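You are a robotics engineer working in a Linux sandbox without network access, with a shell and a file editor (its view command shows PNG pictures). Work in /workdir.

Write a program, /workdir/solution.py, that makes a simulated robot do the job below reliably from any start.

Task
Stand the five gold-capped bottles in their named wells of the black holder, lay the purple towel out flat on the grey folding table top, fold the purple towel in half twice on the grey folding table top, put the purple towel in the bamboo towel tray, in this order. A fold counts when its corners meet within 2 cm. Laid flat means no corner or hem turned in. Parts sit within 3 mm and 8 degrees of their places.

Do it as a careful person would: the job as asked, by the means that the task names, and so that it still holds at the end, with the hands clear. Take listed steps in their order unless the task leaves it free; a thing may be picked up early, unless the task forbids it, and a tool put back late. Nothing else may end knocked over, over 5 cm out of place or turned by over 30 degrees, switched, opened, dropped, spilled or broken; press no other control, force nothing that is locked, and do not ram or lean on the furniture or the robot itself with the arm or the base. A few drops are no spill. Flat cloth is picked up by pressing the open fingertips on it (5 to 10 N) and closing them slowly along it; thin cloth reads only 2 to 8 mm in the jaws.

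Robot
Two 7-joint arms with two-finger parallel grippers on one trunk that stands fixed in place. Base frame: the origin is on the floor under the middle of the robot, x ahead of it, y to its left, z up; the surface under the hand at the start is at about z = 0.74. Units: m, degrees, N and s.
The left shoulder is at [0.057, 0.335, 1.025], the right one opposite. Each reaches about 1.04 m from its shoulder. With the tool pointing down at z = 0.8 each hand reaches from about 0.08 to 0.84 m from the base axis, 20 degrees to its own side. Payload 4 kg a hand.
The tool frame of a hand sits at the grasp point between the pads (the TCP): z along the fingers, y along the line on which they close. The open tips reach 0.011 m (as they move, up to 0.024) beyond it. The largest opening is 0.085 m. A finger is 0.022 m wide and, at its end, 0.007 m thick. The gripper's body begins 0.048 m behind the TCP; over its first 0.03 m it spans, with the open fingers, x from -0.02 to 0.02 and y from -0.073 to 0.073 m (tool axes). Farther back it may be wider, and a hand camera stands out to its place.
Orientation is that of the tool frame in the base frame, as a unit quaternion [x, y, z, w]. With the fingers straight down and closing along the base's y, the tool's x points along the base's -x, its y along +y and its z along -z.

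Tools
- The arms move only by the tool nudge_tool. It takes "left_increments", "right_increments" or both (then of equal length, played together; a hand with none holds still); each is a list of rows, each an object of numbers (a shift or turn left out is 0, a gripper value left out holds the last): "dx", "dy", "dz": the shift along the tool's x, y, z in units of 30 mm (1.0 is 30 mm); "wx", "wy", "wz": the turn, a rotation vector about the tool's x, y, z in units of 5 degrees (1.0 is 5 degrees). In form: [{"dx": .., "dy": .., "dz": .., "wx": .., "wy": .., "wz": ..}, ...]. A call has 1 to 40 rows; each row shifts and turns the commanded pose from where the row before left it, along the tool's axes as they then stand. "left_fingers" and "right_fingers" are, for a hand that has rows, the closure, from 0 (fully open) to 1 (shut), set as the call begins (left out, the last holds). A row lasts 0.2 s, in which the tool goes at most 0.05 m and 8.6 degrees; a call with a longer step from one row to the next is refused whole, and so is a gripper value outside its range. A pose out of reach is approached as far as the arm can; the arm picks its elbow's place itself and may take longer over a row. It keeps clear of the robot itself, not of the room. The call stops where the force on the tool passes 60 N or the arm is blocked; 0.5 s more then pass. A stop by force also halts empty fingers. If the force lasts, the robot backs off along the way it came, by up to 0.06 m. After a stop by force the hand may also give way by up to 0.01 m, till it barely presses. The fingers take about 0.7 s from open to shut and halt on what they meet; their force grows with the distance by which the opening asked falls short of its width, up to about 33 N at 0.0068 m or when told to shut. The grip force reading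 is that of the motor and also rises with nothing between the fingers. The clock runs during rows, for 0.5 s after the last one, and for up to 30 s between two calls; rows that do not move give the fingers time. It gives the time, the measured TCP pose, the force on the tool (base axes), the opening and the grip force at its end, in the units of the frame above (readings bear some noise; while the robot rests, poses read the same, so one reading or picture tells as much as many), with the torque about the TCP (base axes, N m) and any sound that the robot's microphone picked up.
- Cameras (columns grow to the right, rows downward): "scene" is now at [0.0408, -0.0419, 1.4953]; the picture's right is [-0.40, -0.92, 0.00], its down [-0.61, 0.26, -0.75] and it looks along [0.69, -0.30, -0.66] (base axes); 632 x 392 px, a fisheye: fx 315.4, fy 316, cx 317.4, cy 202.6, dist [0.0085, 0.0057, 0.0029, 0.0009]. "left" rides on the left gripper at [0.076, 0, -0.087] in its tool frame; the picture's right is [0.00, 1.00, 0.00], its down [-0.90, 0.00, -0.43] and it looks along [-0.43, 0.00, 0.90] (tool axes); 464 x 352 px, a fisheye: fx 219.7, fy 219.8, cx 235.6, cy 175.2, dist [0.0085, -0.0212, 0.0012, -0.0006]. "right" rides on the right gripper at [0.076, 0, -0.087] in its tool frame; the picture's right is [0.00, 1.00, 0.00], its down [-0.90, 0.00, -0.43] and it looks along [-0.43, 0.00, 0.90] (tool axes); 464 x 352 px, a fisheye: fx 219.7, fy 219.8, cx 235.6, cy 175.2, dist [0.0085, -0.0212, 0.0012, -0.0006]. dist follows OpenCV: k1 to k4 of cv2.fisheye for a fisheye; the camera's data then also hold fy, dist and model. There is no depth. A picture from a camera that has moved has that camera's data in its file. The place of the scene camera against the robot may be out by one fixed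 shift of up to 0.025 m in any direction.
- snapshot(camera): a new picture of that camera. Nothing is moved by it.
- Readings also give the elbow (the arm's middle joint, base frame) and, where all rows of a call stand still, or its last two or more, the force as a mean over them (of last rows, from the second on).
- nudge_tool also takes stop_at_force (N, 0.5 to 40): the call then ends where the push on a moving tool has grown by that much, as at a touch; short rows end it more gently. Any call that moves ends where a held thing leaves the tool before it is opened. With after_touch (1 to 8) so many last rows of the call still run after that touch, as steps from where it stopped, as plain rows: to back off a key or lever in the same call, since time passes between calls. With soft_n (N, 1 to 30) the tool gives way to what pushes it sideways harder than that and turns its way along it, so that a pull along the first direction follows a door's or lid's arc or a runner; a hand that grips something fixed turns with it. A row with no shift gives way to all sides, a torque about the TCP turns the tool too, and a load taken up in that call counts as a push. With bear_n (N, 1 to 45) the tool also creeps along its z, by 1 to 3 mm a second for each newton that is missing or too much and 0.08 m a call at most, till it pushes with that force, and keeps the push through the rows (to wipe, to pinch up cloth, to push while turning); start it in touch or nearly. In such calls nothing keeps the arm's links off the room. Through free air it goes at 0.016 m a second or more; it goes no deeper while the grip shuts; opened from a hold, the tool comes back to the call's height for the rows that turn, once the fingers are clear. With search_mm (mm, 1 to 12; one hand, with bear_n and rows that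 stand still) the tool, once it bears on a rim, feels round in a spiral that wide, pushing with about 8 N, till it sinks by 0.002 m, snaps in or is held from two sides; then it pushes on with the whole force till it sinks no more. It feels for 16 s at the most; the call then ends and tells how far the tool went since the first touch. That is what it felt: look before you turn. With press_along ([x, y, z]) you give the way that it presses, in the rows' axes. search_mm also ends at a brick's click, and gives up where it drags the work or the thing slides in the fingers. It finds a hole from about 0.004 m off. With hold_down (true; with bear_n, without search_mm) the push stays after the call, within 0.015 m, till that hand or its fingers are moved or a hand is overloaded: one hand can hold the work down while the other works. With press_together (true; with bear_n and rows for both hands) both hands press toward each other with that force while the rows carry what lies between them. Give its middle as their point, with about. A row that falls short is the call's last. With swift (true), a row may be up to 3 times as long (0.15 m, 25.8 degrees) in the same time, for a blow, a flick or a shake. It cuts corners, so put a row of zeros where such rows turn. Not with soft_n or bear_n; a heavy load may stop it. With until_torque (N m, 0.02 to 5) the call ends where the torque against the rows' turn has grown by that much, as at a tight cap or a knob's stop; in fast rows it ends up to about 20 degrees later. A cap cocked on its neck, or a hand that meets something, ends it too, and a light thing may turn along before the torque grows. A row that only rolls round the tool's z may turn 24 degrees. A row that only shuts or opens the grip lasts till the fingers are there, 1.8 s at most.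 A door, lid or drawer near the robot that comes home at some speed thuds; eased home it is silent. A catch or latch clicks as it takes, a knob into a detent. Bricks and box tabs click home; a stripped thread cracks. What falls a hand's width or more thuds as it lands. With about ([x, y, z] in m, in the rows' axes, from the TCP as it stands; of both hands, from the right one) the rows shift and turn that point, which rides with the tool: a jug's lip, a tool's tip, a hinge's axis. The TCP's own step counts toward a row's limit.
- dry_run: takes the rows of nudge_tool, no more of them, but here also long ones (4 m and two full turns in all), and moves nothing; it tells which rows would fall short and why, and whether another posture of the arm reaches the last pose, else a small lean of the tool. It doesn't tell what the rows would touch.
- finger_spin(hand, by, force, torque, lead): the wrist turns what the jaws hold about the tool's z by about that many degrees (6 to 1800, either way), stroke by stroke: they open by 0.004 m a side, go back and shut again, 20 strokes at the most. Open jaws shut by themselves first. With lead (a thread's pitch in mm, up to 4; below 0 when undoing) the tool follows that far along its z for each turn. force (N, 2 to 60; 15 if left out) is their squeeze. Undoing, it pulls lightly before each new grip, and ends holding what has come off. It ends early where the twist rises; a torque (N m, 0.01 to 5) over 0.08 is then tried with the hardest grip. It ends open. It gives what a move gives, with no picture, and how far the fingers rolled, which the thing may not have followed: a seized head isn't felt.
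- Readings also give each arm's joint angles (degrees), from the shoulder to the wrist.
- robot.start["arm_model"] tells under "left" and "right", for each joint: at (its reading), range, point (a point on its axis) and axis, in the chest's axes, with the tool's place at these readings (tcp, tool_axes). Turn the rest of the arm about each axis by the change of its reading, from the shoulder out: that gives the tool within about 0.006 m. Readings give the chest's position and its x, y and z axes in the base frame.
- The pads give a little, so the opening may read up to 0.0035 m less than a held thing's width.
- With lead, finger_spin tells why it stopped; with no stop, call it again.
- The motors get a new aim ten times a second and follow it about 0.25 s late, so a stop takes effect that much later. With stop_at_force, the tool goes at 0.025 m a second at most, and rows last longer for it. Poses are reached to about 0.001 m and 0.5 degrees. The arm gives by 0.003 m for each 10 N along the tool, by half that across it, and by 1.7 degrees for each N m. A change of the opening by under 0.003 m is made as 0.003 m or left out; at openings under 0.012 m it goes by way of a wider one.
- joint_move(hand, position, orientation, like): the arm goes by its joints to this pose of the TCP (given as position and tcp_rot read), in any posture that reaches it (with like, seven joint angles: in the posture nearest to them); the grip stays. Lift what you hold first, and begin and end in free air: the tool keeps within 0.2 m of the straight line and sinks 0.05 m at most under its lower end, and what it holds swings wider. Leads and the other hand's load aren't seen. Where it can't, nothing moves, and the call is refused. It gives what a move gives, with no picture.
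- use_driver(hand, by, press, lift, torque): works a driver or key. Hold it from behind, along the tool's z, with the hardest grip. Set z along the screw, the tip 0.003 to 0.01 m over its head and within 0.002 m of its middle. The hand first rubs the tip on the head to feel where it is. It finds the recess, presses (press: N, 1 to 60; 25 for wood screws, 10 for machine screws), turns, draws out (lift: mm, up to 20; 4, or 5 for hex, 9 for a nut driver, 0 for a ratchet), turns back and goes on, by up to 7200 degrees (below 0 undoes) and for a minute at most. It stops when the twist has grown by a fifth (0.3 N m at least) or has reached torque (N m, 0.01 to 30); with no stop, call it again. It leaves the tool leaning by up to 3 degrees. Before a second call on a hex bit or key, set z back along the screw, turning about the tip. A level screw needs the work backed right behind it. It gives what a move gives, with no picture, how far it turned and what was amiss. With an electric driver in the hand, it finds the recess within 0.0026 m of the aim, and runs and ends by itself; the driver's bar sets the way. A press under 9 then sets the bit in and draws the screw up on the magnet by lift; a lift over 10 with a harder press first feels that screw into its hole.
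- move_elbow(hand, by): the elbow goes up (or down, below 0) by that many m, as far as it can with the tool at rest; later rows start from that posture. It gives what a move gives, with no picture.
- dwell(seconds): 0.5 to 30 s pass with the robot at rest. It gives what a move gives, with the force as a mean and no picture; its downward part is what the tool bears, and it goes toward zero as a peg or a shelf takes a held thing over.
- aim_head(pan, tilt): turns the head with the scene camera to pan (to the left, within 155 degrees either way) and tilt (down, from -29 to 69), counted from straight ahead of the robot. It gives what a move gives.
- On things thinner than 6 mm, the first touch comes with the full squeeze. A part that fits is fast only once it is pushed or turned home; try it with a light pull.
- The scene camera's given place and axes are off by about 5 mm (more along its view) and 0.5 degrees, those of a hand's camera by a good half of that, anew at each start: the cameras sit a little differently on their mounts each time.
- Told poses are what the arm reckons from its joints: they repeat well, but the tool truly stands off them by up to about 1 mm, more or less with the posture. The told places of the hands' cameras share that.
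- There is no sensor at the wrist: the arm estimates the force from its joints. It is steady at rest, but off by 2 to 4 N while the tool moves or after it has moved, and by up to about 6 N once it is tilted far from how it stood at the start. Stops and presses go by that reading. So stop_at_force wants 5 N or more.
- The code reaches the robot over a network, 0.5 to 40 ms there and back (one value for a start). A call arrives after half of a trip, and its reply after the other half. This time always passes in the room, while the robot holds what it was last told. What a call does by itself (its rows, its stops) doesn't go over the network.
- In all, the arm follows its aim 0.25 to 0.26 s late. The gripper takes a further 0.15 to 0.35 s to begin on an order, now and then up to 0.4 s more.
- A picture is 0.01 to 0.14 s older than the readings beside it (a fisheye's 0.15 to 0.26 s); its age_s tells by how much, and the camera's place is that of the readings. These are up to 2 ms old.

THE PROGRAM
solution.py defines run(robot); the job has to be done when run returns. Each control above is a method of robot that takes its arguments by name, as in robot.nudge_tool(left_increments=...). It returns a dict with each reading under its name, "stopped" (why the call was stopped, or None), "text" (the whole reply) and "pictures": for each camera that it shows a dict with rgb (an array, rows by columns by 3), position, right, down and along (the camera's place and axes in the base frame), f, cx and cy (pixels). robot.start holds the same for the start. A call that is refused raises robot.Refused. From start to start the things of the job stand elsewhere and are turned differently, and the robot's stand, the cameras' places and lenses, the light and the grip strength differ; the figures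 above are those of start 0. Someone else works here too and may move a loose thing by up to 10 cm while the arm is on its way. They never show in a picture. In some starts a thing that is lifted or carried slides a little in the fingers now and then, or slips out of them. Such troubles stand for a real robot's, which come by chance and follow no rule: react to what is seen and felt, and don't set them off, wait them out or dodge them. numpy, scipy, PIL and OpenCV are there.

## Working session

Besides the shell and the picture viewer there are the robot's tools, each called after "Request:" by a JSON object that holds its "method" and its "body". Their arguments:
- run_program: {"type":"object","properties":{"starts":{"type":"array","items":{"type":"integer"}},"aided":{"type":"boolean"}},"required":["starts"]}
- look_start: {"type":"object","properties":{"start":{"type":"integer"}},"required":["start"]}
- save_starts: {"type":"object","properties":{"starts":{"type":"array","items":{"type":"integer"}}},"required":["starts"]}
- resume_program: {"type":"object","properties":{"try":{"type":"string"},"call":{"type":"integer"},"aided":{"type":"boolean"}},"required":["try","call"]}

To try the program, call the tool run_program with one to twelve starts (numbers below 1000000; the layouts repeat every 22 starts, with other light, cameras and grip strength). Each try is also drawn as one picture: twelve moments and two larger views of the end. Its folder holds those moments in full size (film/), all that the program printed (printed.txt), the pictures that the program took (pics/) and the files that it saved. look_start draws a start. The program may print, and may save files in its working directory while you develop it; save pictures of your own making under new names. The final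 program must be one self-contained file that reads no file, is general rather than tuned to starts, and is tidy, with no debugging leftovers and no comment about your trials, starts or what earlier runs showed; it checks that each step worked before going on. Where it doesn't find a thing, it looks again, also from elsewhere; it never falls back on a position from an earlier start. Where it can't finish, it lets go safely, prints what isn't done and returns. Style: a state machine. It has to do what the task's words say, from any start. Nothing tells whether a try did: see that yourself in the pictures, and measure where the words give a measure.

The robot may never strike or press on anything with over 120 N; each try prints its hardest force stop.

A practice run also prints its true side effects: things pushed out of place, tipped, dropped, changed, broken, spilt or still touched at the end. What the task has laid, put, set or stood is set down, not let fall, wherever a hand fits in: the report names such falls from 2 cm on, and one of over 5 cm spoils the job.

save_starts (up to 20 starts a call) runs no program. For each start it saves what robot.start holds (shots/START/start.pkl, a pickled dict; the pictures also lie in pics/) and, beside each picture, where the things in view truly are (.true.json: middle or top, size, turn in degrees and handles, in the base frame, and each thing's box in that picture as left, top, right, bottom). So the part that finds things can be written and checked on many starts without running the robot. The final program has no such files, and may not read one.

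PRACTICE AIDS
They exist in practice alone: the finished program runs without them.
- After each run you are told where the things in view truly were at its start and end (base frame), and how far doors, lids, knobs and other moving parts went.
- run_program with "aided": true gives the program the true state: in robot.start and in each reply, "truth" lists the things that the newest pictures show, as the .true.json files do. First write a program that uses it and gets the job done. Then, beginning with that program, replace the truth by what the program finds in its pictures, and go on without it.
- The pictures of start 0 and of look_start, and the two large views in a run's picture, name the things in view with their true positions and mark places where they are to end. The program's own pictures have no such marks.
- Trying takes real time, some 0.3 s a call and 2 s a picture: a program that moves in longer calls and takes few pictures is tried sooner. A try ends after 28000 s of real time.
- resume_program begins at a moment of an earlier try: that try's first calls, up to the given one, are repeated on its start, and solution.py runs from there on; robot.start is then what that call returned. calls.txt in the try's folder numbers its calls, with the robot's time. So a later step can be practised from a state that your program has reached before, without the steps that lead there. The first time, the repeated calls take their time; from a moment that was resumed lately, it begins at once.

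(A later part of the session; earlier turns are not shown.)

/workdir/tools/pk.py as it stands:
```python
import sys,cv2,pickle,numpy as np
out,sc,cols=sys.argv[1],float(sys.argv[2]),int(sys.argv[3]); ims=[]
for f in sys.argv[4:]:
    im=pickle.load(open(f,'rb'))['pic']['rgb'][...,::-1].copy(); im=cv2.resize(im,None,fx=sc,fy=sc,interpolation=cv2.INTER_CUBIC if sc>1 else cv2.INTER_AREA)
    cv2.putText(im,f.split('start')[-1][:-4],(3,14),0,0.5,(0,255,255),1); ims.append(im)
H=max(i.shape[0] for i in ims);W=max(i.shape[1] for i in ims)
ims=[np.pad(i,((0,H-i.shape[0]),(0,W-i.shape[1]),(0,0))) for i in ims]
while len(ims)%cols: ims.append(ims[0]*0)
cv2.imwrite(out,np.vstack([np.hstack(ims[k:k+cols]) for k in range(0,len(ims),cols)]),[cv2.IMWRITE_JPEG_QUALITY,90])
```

Request:
{"method": "run_program", "body": {"starts": [116,120,111,131,121,122,123,124], "aided": true}}

```text
start 116: the program ran to its end; ended at 197 s after 117 calls; force stops 0; side effects: none; picture: runs/024_start116/film.png
truly, at the start (base frame, m): green cuticle gel bottle middle [0.501, 0.392, 0.777], turned 85.0 degrees; blue primer bottle middle [0.442, 0.353, 0.777], turned 115.0 degrees; pink base coat bottle middle [0.452, 0.428, 0.777], turned -172.0 degrees; red color coat bottle middle [0.55, 0.334, 0.777], turned -152.0 degrees; white top coat bottle middle [0.377, 0.363, 0.777], turned -134.0 degrees; purple towel middle [0.776, 0.05, 0.76], its own corners [[0.86, 0.148, 0.748], [0.791, 0.048, 0.742], [0.867, -0.005, 0.764], [0.642, 0.022, 0.743]], 29% lying open; grey folding table top top [0.62, -0.17, 0.74], turned -90.0 degrees; towel tray top [0.48, 0.17, 0.745], turned -90.0 degrees; bamboo towel tray middle [0.48, 0.17, 0.751], turned -90.0 degrees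; black bottle holder middle [0.67, 0.302, 0.751], turned -90.0 degrees
truly, at the end (base frame, m): green cuticle gel bottle middle [0.67, 0.394, 0.784], turned 0.0 degrees; blue primer bottle middle [0.67, 0.349, 0.784], turned -180.0 degrees; pink base coat bottle middle [0.452, 0.428, 0.777], turned -172.0 degrees; red color coat bottle middle [0.67, 0.256, 0.784], turned -180.0 degrees; white top coat bottle middle [0.671, 0.211, 0.784], turned -180.0 degrees; purple towel middle [0.776, 0.05, 0.76], its own corners [[0.86, 0.148, 0.748], [0.791, 0.048, 0.742], [0.867, -0.005, 0.764], [0.642, 0.022, 0.743]], 29% lying open; grey folding table top top [0.62, -0.17, 0.74], turned -90.0 degrees; towel tray top [0.48, 0.17, 0.745], turned -90.0 degrees; folded yellow t-shirt middle [0.48, -0.644, 0.771], turned -89.0 degrees; folded yellow t-shirt middle [0.49, -0.64, 0.75], turned -91.0 degrees; bamboo towel tray middle [0.48, 0.17, 0.751], turned -90.0 degrees; black bottle holder middle [0.67, 0.302, 0.751], turned -90.0 degrees
Not found: pink bottle
Not done: bottles in their wells; towel laid flat; first fold; second fold; towel in the tray

start 120: the program ran to its end; ended at 199 s after 117 calls; force stops 0; side effects: none; picture: runs/024_start120/film.png
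truly, at the start (base frame, m): green cuticle gel bottle middle [0.452, 0.462, 0.777], turned -80.0 degrees; blue primer bottle middle [0.6, 0.388, 0.777], turned 97.0 degrees; pink base coat bottle middle [0.431, 0.394, 0.777], turned 40.0 degrees; red color coat bottle middle [0.541, 0.384, 0.777], turned -150.0 degrees; white top coat bottle middle [0.53, 0.485, 0.777], turned 99.0 degrees; purple towel middle [0.774, 0.091, 0.762], its own corners [[0.856, 0.187, 0.746], [0.789, 0.083, 0.742], [0.86, 0.018, 0.765], [0.632, 0.085, 0.743]], 29% lying open; grey folding table top top [0.62, -0.12, 0.74], turned -90.0 degrees; towel tray top [0.48, 0.22, 0.745], turned -90.0 degrees; bamboo towel tray middle [0.48, 0.22, 0.751], turned -90.0 degrees; black bottle holder middle [0.67, 0.352, 0.751], turned -90.0 degrees
truly, at the end (base frame, m): green cuticle gel bottle middle [0.669, 0.444, 0.784], turned -90.0 degrees; blue primer bottle middle [0.669, 0.399, 0.784], turned 180.0 degrees; pink base coat bottle middle [0.669, 0.352, 0.784], turned 0.0 degrees; red color coat bottle middle [0.669, 0.306, 0.784], turned 180.0 degrees; white top coat bottle middle [0.53, 0.485, 0.777], turned 99.0 degrees; purple towel middle [0.774, 0.091, 0.762], its own corners [[0.856, 0.187, 0.746], [0.789, 0.083, 0.742], [0.86, 0.018, 0.765], [0.632, 0.085, 0.743]], 29% lying open; grey folding table top top [0.62, -0.12, 0.74], turned -90.0 degrees; towel tray top [0.48, 0.22, 0.745], turned -90.0 degrees; folded yellow t-shirt middle [0.48, -0.594, 0.771], turned -89.0 degrees; folded yellow t-shirt middle [0.49, -0.59, 0.75], turned -91.0 degrees; bamboo towel tray middle [0.48, 0.22, 0.751], turned -90.0 degrees; black bottle holder middle [0.67, 0.352, 0.751], turned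 -90.0 degrees
Not found: white bottle
Not done: bottles in their wells; towel laid flat; first fold; second fold; towel in the tray

start 111: the program ran to its end; ended at 174 s after 103 calls; force stops 0; side effects: none; picture: runs/024_start111/film.png
truly, at the start (base frame, m): green cuticle gel bottle middle [0.287, 0.285, 0.777], turned -86.0 degrees; blue primer bottle middle [0.49, 0.338, 0.777], turned -85.0 degrees; pink base coat bottle middle [0.445, 0.285, 0.777], turned -168.0 degrees; red color coat bottle middle [0.286, 0.363, 0.777], turned -22.0 degrees; white top coat bottle middle [0.358, 0.314, 0.777], turned -100.0 degrees; purple towel middle [0.679, -0.047, 0.761], its own corners [[0.786, 0.02, 0.748], [0.692, -0.059, 0.742], [0.728, -0.168, 0.748], [0.552, -0.027, 0.743]], 28% lying open; grey folding table top top [0.52, -0.22, 0.74], turned -90.0 degrees; towel tray top [0.38, 0.12, 0.745], turned -90.0 degrees; bamboo towel tray middle [0.38, 0.12, 0.751], turned -90.0 degrees; black bottle holder middle [0.57, 0.252, 0.751], turned -90.0 degrees
truly, at the end (base frame, m): green cuticle gel bottle middle [0.57, 0.343, 0.784], turned -1.0 degrees; blue primer bottle middle [0.571, 0.297, 0.784], turned -91.0 degrees; pink base coat bottle middle [0.571, 0.251, 0.784], turned 180.0 degrees; red color coat bottle middle [0.571, 0.206, 0.784], turned -90.0 degrees; white top coat bottle middle [0.57, 0.161, 0.784], turned -180.0 degrees; purple towel middle [0.679, -0.047, 0.761], its own corners [[0.786, 0.02, 0.748], [0.692, -0.059, 0.742], [0.728, -0.168, 0.748], [0.552, -0.027, 0.743]], 28% lying open; grey folding table top top [0.52, -0.22, 0.74], turned -90.0 degrees; towel tray top [0.38, 0.12, 0.745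], turned -90.0 degrees; folded yellow t-shirt middle [0.38, -0.695, 0.771], turned -89.0 degrees; folded yellow t-shirt middle [0.39, -0.691, 0.75], turned -91.0 degrees; black bottle holder middle [0.57, 0.252, 0.751], turned -90.0 degrees; small yellow t-shirt middle [0.642, -0.662, 0.77], its own corners (two of the hem, then the upper outer ends) [[0.607, -0.678, 0.748], [0.634, -0.68, 0.741], [0.699, -0.748, 0.741], [0.613, -0.562, 0.741]], the middle of its top edge [0.684, -0.637, 0.741], 21% lying open; bamboo towel tray middle [0.38, 0.12, 0.751], turned -90.0 degrees
Not done: towel laid flat; first fold; second fold; towel in the tray

start 131: the program ran to its end; ended at 994 s after 551 calls; force stops 0; side effects: none; picture: runs/024_start131/film.png
truly, at the start (base frame, m): green cuticle gel bottle middle [0.364, 0.113, 0.777], turned 176.0 degrees; blue primer bottle middle [0.269, 0.123, 0.777], turned 159.0 degrees; pink base coat bottle middle [0.475, 0.141, 0.777], turned 0.0 degrees; red color coat bottle middle [0.438, 0.08, 0.777], turned 81.0 degrees; white top coat bottle middle [0.31, 0.18, 0.777], turned 18.0 degrees; purple towel middle [0.669, -0.219, 0.762], its own corners [[0.775, -0.146, 0.748], [0.682, -0.232, 0.743], [0.718, -0.319, 0.743], [0.538, -0.184, 0.743]], 29% lying open; grey folding table top top [0.52, -0.42, 0.74], turned -90.0 degrees; towel tray top [0.38, -0.08, 0.745], turned -90.0 degrees; black bottle holder middle [0.57, 0.052, 0.751], turned -90.0 degrees; bamboo towel tray middle [0.38, -0.08, 0.751], turned -90.0 degrees
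truly, at the end (base frame, m): green cuticle gel bottle middle [0.539, 0.069, 0.784], turned 87.0 degrees; blue primer bottle middle [0.334, -0.316, 0.782], turned -80.0 degrees; pink base coat bottle middle [0.533, -0.023, 0.784], turned 87.0 degrees; red color coat bottle middle [0.341, -0.301, 0.754], turned -7.0 degrees; white top coat bottle middle [0.529, -0.115, 0.784], turned -3.0 degrees; purple towel middle [0.669, -0.219, 0.762], its own corners [[0.775, -0.146, 0.748], [0.682, -0.232, 0.743], [0.718, -0.319, 0.743], [0.538, -0.184, 0.743]], 29% lying open; grey folding table top top [0.52, -0.42, 0.74], turned -90.0 degrees; towel tray top [0.375, -0.082, 0.745], turned -91.0 degrees; folded yellow t-shirt middle [0.38, -0.895, 0.771], turned -89.0 degrees; folded yellow t-shirt middle [0.39, -0.89, 0.75], turned -91.0 degrees; black bottle holder middle [0.534, -0.023, 0.751], turned -93.0 degrees; bamboo towel tray middle [0.375, -0.082, 0.751], turned -91.0 degrees; small yellow t-shirt middle [0.642, -0.862, 0.77], its own corners (two of the hem, then the upper outer ends) [[0.607, -0.878, 0.748], [0.635, -0.88, 0.741], [0.699, -0.947, 0.741], [0.614, -0.762, 0.741]], the middle of its top edge [0.684, -0.836, 0.741], 21% lying open
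insert_bottle: stopped in row 5 (left hand): it sank and bears again, or is held from two sides; the commanded pose is now the measured one
insert_bottle: the blue bottle did not go into its well
insert_bottle: stopped in row 5 (left hand): it sank and bears again, or is held from two sides; the commanded pose is now the measured one
pick_up_fallen: the red bottle is not where it was seen
pick_bottle: the red bottle is not where it was seen
pick_up_fallen: the blue bottle is not where it was seen
pick_up_fallen: the blue bottle is not where it was seen
pick_up_fallen: the jaws did not close on the bottle's sides
pick_up_fallen: the blue bottle is not where it was seen
pick_up_fallen: the jaws did not close on the bottle's sides
pick_up_fallen: the blue bottle is not where it was seen
pick_up_fallen: the blue bottle is not where it was seen
stand_up_fallen: the jaws did not close on the bottle's sides
pick_bottle: the fingers met something above the bottle
pick_up_fallen: the red bottle is not where it was seen
pick_up_fallen: the red bottle is not where it was seen
stand_up_fallen: the jaws did not close on the bottle's sides
stand_up_fallen: the jaws did not close on the bottle's sides
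pick_bottle: the fingers met something above the bottle
pick_up_fallen: the blue bottle is not where it was seen
pick_up_fallen: the red bottle is not where it was seen
stand_up_fallen: the jaws did not close on the bottle's sides
pick_up_fallen: the red bottle is not where it was seen
Not done: bottles in their wells; towel laid flat; first fold; second fold; towel in the tray

start 121: the program ran to its end; ended at 195 s after 106 calls; force stops 0; side effects: none; picture: runs/024_start121/film.png
truly, at the start (base frame, m): green cuticle gel bottle middle [0.638, 0.438, 0.777], turned -35.0 degrees; blue primer bottle middle [0.577, 0.437, 0.777], turned -30.0 degrees; pink base coat bottle middle [0.527, 0.513, 0.777], turned 73.0 degrees; red color coat bottle middle [0.619, 0.492, 0.777], turned -13.0 degrees; white top coat bottle middle [0.42, 0.476, 0.777], turned 69.0 degrees; purple towel middle [0.813, 0.123, 0.761], its own corners [[0.918, 0.199, 0.746], [0.829, 0.113, 0.742], [0.855, 0.014, 0.743], [0.689, 0.131, 0.743]], 28% lying open; grey folding table top top [0.67, -0.07, 0.74], turned -90.0 degrees; towel tray top [0.53, 0.27, 0.745], turned -90.0 degrees; bamboo towel tray middle [0.53, 0.27, 0.751], turned -90.0 degrees; black bottle holder middle [0.72, 0.402, 0.751], turned -90.0 degrees
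truly, at the end (base frame, m): green cuticle gel bottle middle [0.718, 0.501, 0.784], turned -91.0 degrees; blue primer bottle middle [0.717, 0.455, 0.784], turned -91.0 degrees; pink base coat bottle middle [0.716, 0.409, 0.784], turned -1.0 degrees; red color coat bottle middle [0.716, 0.362, 0.784], turned -1.0 degrees; white top coat bottle middle [0.716, 0.318, 0.784], turned 0.0 degrees; purple towel middle [0.813, 0.123, 0.761], its own corners [[0.918, 0.199, 0.746], [0.829, 0.113, 0.742], [0.855, 0.014, 0.743], [0.689, 0.131, 0.743]], 28% lying open; grey folding table top top [0.67, -0.07, 0.74], turned -90.0 degrees; towel tray top [0.53, 0.27, 0.745], turned -90.0 degrees; folded yellow t-shirt middle [0.53, -0.544, 0.771], turned -89.0 degrees; folded yellow t-shirt middle [0.54, -0.54, 0.75], turned -91.0 degrees; bamboo towel tray middle [0.53, 0.27, 0.751], turned -90.0 degrees
Not done: towel laid flat; first fold; second fold; towel in the tray

start 122: the program ran to its end; ended at 192 s after 104 calls; force stops 0; side effects: none; picture: runs/024_start122/film.png
truly, at the start (base frame, m): green cuticle gel bottle middle [0.395, 0.304, 0.777], turned -28.0 degrees; blue primer bottle middle [0.357, 0.374, 0.777], turned -93.0 degrees; pink base coat bottle middle [0.46, 0.356, 0.777], turned -128.0 degrees; red color coat bottle middle [0.51, 0.38, 0.777], turned 175.0 degrees; white top coat bottle middle [0.536, 0.303, 0.777], turned 136.0 degrees; purple towel middle [0.734, -0.057, 0.76], its own corners [[0.847, 0.007, 0.746], [0.747, -0.065, 0.743], [0.754, -0.206, 0.743], [0.592, -0.031, 0.743]], 34% lying open; grey folding table top top [0.57, -0.22, 0.74], turned -90.0 degrees; towel tray top [0.43, 0.12, 0.745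], turned -90.0 degrees; black bottle holder middle [0.62, 0.252, 0.751], turned -90.0 degrees; bamboo towel tray middle [0.43, 0.12, 0.751], turned -90.0 degrees
truly, at the end (base frame, m): green cuticle gel bottle middle [0.614, 0.351, 0.784], turned -89.0 degrees; blue primer bottle middle [0.614, 0.305, 0.784], turned -180.0 degrees; pink base coat bottle middle [0.615, 0.259, 0.784], turned 180.0 degrees; red color coat bottle middle [0.615, 0.213, 0.784], turned 90.0 degrees; white top coat bottle middle [0.615, 0.166, 0.784], turned 90.0 degrees; purple towel middle [0.734, -0.057, 0.76], its own corners [[0.847, 0.007, 0.746], [0.747, -0.065, 0.743], [0.754, -0.206, 0.743], [0.592, -0.031, 0.743]], 34% lying open; grey folding table top top [0.57, -0.22, 0.74], turned -90.0 degrees; towel tray top [0.43, 0.12, 0.745], turned -90.0 degrees; folded yellow t-shirt middle [0.43, -0.695, 0.771], turned -89.0 degrees; folded yellow t-shirt middle [0.44, -0.691, 0.75], turned -91.0 degrees; black bottle holder middle [0.614, 0.258, 0.751], turned -90.0 degrees; bamboo towel tray middle [0.43, 0.12, 0.751], turned -90.0 degrees; small yellow t-shirt middle [0.692, -0.662, 0.77], its own corners (two of the hem, then the upper outer ends) [[0.657, -0.678, 0.748], [0.684, -0.68, 0.741], [0.749, -0.748, 0.741], [0.663, -0.562, 0.741]], the middle of its top edge [0.734, -0.637, 0.741], 21% lying open
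Not done: towel laid flat; first fold; second fold; towel in the tray

start 123: the program ran to its end; ended at 177 s after 103 calls; force stops 0; side effects: none; picture: runs/024_start123/film.png
truly, at the start (base frame, m): green cuticle gel bottle middle [0.451, 0.361, 0.777], turned -4.0 degrees; blue primer bottle middle [0.527, 0.39, 0.777], turned 149.0 degrees; pink base coat bottle middle [0.405, 0.356, 0.777], turned -7.0 degrees; red color coat bottle middle [0.616, 0.398, 0.777], turned 85.0 degrees; white top coat bottle middle [0.593, 0.33, 0.777], turned -82.0 degrees; purple towel middle [0.8, 0.008, 0.759], its own corners [[0.909, 0.073, 0.746], [0.815, -0.004, 0.743], [0.789, -0.147, 0.743], [0.669, 0.023, 0.743]], 32% lying open; grey folding table top top [0.67, -0.17, 0.74], turned -90.0 degrees; towel tray top [0.53, 0.17, 0.745], turned -90.0 degrees; bamboo towel tray middle [0.53, 0.17, 0.751], turned -90.0 degrees; black bottle holder middle [0.72, 0.302, 0.751], turned -90.0 degrees
truly, at the end (base frame, m): green cuticle gel bottle middle [0.719, 0.393, 0.784], turned -90.0 degrees; blue primer bottle middle [0.72, 0.347, 0.784], turned 90.0 degrees; pink base coat bottle middle [0.719, 0.301, 0.784], turned -90.0 degrees; red color coat bottle middle [0.72, 0.256, 0.784], turned 90.0 degrees; white top coat bottle middle [0.72, 0.211, 0.784], turned -90.0 degrees; purple towel middle [0.8, 0.008, 0.759], its own corners [[0.909, 0.073, 0.746], [0.815, -0.004, 0.743], [0.789, -0.147, 0.743], [0.669, 0.023, 0.743]], 32% lying open; grey folding table top top [0.67, -0.17, 0.74], turned -90.0 degrees; towel tray top [0.53, 0.17, 0.745], turned -90.0 degrees; folded yellow t-shirt middle [0.53, -0.645, 0.771], turned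 -89.0 degrees; folded yellow t-shirt middle [0.54, -0.641, 0.75], turned -91.0 degrees; bamboo towel tray middle [0.53, 0.17, 0.751], turned -90.0 degrees
Not done: towel laid flat; first fold; second fold; towel in the tray

start 124: the program ran to its end; ended at 344 s after 202 calls; force stops 0; side effects: none; picture: runs/024_start124/film.png
truly, at the start (base frame, m): green cuticle gel bottle middle [0.401, 0.339, 0.777], turned -21.0 degrees; blue primer bottle middle [0.651, 0.414, 0.777], turned -172.0 degrees; pink base coat bottle middle [0.471, 0.375, 0.777], turned -119.0 degrees; red color coat bottle middle [0.41, 0.398, 0.777], turned -81.0 degrees; white top coat bottle middle [0.563, 0.362, 0.777], turned -33.0 degrees; purple towel middle [0.832, 0.025, 0.76], its own corners [[0.956, 0.057, 0.747], [0.836, 0.012, 0.743], [0.799, -0.124, 0.769], [0.715, 0.099, 0.743]], 34% lying open; grey folding table top top [0.67, -0.17, 0.74], turned -90.0 degrees; towel tray top [0.53, 0.17, 0.745], turned -90.0 degrees; black bottle holder middle [0.72, 0.302, 0.751], turned -90.0 degrees; bamboo towel tray middle [0.53, 0.17, 0.751], turned -90.0 degrees
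truly, at the end (base frame, m): green cuticle gel bottle middle [0.719, 0.395, 0.784], turned 0.0 degrees; blue primer bottle middle [0.72, 0.347, 0.784], turned -180.0 degrees; pink base coat bottle middle [0.719, 0.301, 0.784], turned -180.0 degrees; red color coat bottle middle [0.72, 0.255, 0.784], turned -90.0 degrees; white top coat bottle middle [0.72, 0.211, 0.784], turned -90.0 degrees; purple towel middle [0.832, 0.025, 0.76], its own corners [[0.956, 0.057, 0.747], [0.836, 0.012, 0.743], [0.799, -0.124, 0.769], [0.715, 0.099, 0.743]], 34% lying open; grey folding table top top [0.67, -0.17, 0.74], turned -90.0 degrees; towel tray top [0.53, 0.17, 0.745], turned -90.0 degrees; folded yellow t-shirt middle [0.53, -0.645, 0.771], turned -89.0 degrees; folded yellow t-shirt middle [0.54, -0.641, 0.75], turned -91.0 degrees; bamboo towel tray middle [0.53, 0.17, 0.751], turned -90.0 degrees
pick_bottle: the green bottle is not where it was seen
pick_bottle: the green bottle is not where it was seen
pick_bottle: the green bottle is not where it was seen
pick_bottle: the green bottle is not where it was seen
pick_bottle: the green bottle is not where it was seen
pick_bottle: the green bottle is not where it was seen
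pick_bottle: the green bottle is not where it was seen
insert_bottle: stopped in row 5 (left hand): it sank and bears again, or is held from two sides; the commanded pose is now the measured one
Not done: towel laid flat; first fold; second fold; towel in the tray
```

```bash
cd /workdir && f() { grep -v -e "the force on the tool changed" -e "> find_b" -e "> check_w" runs/024_start$1/log.txt | cut -c1-200 | head -$2; }; echo 131; f 131 34; echo 122; f 122 22; echo 124; f 124 60 | tail -32 | grep -v recover | head -24
```

```text
131
[0 t=0 real=0] > survey 
[3 t=6 real=14] > calibrate 
   holder [0.1, -0.2] -0.1185 
   holder [0.3, -0.4] -0.0865 ['white', 'red', 'pink', 'blue', 'green']
[17 t=33 real=68] > pick_bottle pink
   truth [[0.476, 0.141, 0.777], 0.0, 0] seen [0.4753, 0.1411] 0 tcp [0.4757, 0.1406, 0.7927] w 0.0279
[22 t=42 real=84] > insert_bottle pink
   truth [[0.568, 0.06, 0.784], -1.0, 0] seen [0.4753, 0.1411] 0 tcp [0.5713, 0.0633, 0.8485] w 0.0401
   holder [-0.0, -1.0] -0.8831 ['white', 'red', 'blue', 'green']
[35 t=74 real=165] > pick_bottle red
   truth [[0.438, 0.084, 0.777], 81.0, 0] seen [0.4373, 0.0802] 82 tcp [0.4395, 0.0834, 0.7861] w 0.0279
[40 t=86 real=186] > insert_bottle red
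[47] STOP stopped in row 5 (left hand): it sank and bears again, or is held from two sides; the commanded pose is now the measured one []
   truth [[0.567, 0.015, 0.784], -1.0, 0] seen [0.4373, 0.0802] 82 tcp [0.5671, 0.0128, 0.7963] w 0.0279
PRINT insert_bottle: stopped in row 5 (left hand): it sank and bears again, or is held from two sides; the commanded pose is now the measured one
[47 t=101 real=218] > recover red
   holder [0.4, -0.6] -1.092 ['white', 'red', 'blue', 'green']
[66 t=134 real=276] > pick_bottle green
   truth [[0.364, 0.113, 0.777], 176.0, 0] seen [0.3638, 0.1125] -4 tcp [0.364, 0.1123, 0.7926] w 0.0279
[71 t=144 real=290] > insert_bottle green
   truth [[0.57, 0.152, 0.784], 89.0, 0] seen [0.3638, 0.1125] -4 tcp [0.5707, 0.1501, 0.8532] w 0.0401
   holder [0.5, -1.0] -1.8358 ['white', 'red', 'blue']
[90 t=189 real=388] > pick_bottle white
   truth [[0.311, 0.18, 0.777], 20.0, 0] seen [0.3106, 0.1794] 20 tcp [0.3113, 0.1788, 0.7865] w 0.0279
[95 t=199 real=403] > insert_bottle white
   truth [[0.565, -0.031, 0.784], -2.0, 0] seen [0.3106, 0.1794] 20 tcp [0.5646, -0.0322, 0.849] w 0.0401
   holder [0.6, -1.0] -1.7214 ['red', 'blue']
[115 t=231 real=451] > pick_bottle blue
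   truth [[0.268, 0.122, 0.777], 160.0, 0] seen [0.2683, 0.1232] 70 tcp [0.2687, 0.1217, 0.7867] w 0.0279
[120 t=240 real=461] > insert_bottle blue
   truth [[0.576, 0.113, 0.792], 128.0, 42] seen [0.2683, 0.1232] 70 tcp [0.5752, 0.1094, 0.825] w 0.0163
PRINT insert_bottle: the blue bottle did not go into its well
[127 t=265 real=496] > recover blue
   holder [0.5, -0.8] -4.0972 ['red', 'blue']
122
[0 t=0 real=0] > survey 
[3 t=6 real=14] > calibrate 
   holder [0.6, -0.6] 0.0532 
   holder [0.6, -1.0] 0.0166 ['white', 'red', 'pink', 'blue', 'green']
[17 t=33 real=70] > pick_bottle white
   truth [[0.535, 0.303, 0.777], 138.0, 0] seen [0.5362, 0.3029] 48 tcp [0.5358, 0.3022, 0.791] w 0.0281
[22 t=43 real=87] > insert_bottle white
   truth [[0.62, 0.16, 0.784], 91.0, 0] seen [0.5362, 0.3029] 48 tcp [0.621, 0.16, 0.8519] w 0.0399
   holder [0.9, -0.5] -0.0486 ['red', 'pink', 'blue', 'green']
[34 t=62 real=129] > pick_bottle red
   truth [[0.509, 0.378, 0.777], 176.0, 0] seen [0.5091, 0.3793] 85 tcp [0.5093, 0.3781, 0.79] w 0.0281
[39 t=72 real=148] > insert_bottle red
   truth [[0.615, 0.213, 0.784], 90.0, 0] seen [0.5091, 0.3793] 85 tcp [0.615, 0.2201, 0.8468] w 0.0399
   holder [1.2, -0.4] 0.2391 ['pink', 'blue', 'green']
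[52 t=106 real=224] > pick_bottle pink
   truth [[0.461, 0.358, 0.777], -128.0, 0] seen [0.4599, 0.3554] 52 tcp [0.4592, 0.3601, 0.7864] w 0.0281
[57 t=117 real=236] > insert_bottle pink
   truth [[0.615, 0.259, 0.784], 180.0, 0] seen [0.4599, 0.3554] 52 tcp [0.6147, 0.2633, 0.8465] w 0.0399
   holder [1.2, -0.1] 0.257 ['blue', 'green']
[69 t=134 real=265] > pick_bottle green
   truth [[0.397, 0.307, 0.777], -28.0, 0] seen [0.3956, 0.304] 61 tcp [0.395, 0.3084, 0.7861] w 0.0281
[74 t=144 real=279] > insert_bottle green
124
   holder [0.0, 0.9] 0.0857 ['green']
[105 t=178 real=303] > pick_bottle green
   truth [[0.401, 0.339, 0.777], -21.0, 0] seen [0.4004, 0.3396] 68 tcp [0.3998, 0.3397, 0.8495] w 0.0465
PRINT pick_bottle: the green bottle is not where it was seen
   holder [-0.0, 0.9] 0.0667 ['green']
[113 t=191 real=323] > pick_bottle green
   truth [[0.401, 0.339, 0.777], -21.0, 0] seen [0.4008, 0.3397] 69 tcp [0.4013, 0.3397, 0.8498] w 0.0465
PRINT pick_bottle: the green bottle is not where it was seen
   holder [-0.2, 0.8] 0.0204 ['green']
[121 t=204 real=342] > pick_bottle green
   truth [[0.401, 0.339, 0.777], -21.0, 0] seen [0.4011, 0.3396] -19 tcp [0.4006, 0.34, 0.8496] w 0.0465
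PRINT pick_bottle: the green bottle is not where it was seen
   holder [0.2, 0.5] 0.0113 ['green']
[129 t=217 real=358] > pick_bottle green
   truth [[0.401, 0.339, 0.777], -21.0, 0] seen [0.4009, 0.34] 66 tcp [0.4005, 0.3395, 0.8499] w 0.0465
PRINT pick_bottle: the green bottle is not where it was seen
   holder [-0.3, 1.3] 0.0612 ['green']
[137 t=230 real=374] > pick_bottle green
   truth [[0.401, 0.339, 0.777], -21.0, 0] seen [0.4005, 0.3397] -21 tcp [0.4009, 0.3398, 0.8497] w 0.0465
PRINT pick_bottle: the green bottle is not where it was seen
   holder [0.2, 1.6] 0.0758 ['green']
[145 t=244 real=389] > pick_bottle green
   truth [[0.401, 0.339, 0.777], -21.0, 0] seen [0.4009, 0.3396] 70 tcp [0.4004, 0.3397, 0.85] w 0.0465
PRINT pick_bottle: the green bottle is not where it was seen
```

```bash
cd /workdir && sed -n 15,50p runs/024_start131/calls.txt | tr '\n' ';'; grep -A3 "^\[17 " runs/024_start131/log.txt | cut -c1-200;  python tools/pk.py v/a.jpg 1 3 runs/024_start124/p107*pick*.pkl runs/024_start131/p0[12]*insert*.pkl runs/024_start131/p019*.pkl $(ls runs/024_start116/*find*.pkl | head -1) $(ls runs/024_start120/*find*.pkl | head -1)  $(ls runs/024_start122/*insert*.pkl | sed -n 2p)
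```

```text
15 28.4 s snapshot;16 32.7 s nudge_tool;17 32.8 s snapshot;18 37.2 s nudge_tool;19 37.2 s snapshot;20 38.1 s nudge_tool;21 41.0 s nudge_tool;22 42.3 s nudge_tool;23 43.6 s nudge_tool;24 45.5 s nudge_tool;25 45.5 s snapshot;26 46.5 s nudge_tool;27 47.4 s nudge_tool;28 49.2 s nudge_tool;29 62.9 s nudge_tool;30 64.5 s nudge_tool;31 65.7 s nudge_tool;32 69.6 s nudge_tool;33 69.7 s snapshot;34 74.0 s nudge_tool;35 74.0 s snapshot;36 80.5 s nudge_tool;37 80.5 s snapshot;38 81.4 s nudge_tool;39 84.3 s nudge_tool;40 85.9 s nudge_tool;41 87.2 s nudge_tool;42 90.3 s nudge_tool;43 90.3 s snapshot;44 91.3 s nudge_tool;45 92.2 s nudge_tool;46 93.7 s nudge_tool;47 101.1 s nudge_tool;48 102.0 s nudge_tool;49 107.2 s nudge_tool;50 108.5 s nudge_tool;[17 t=33 real=68] > pick_bottle pink
   truth [[0.476, 0.141, 0.777], 0.0, 0] seen [0.4753, 0.1411] 0 tcp [0.4757, 0.1406, 0.7927] w 0.0279
[22 t=42 real=84] > insert_bottle pink
[28] STOP stopped in row 6 (left hand): the force on the tool changed by as much as was asked; the commanded pose now lies on the row's line, as far along as the tool got []
```

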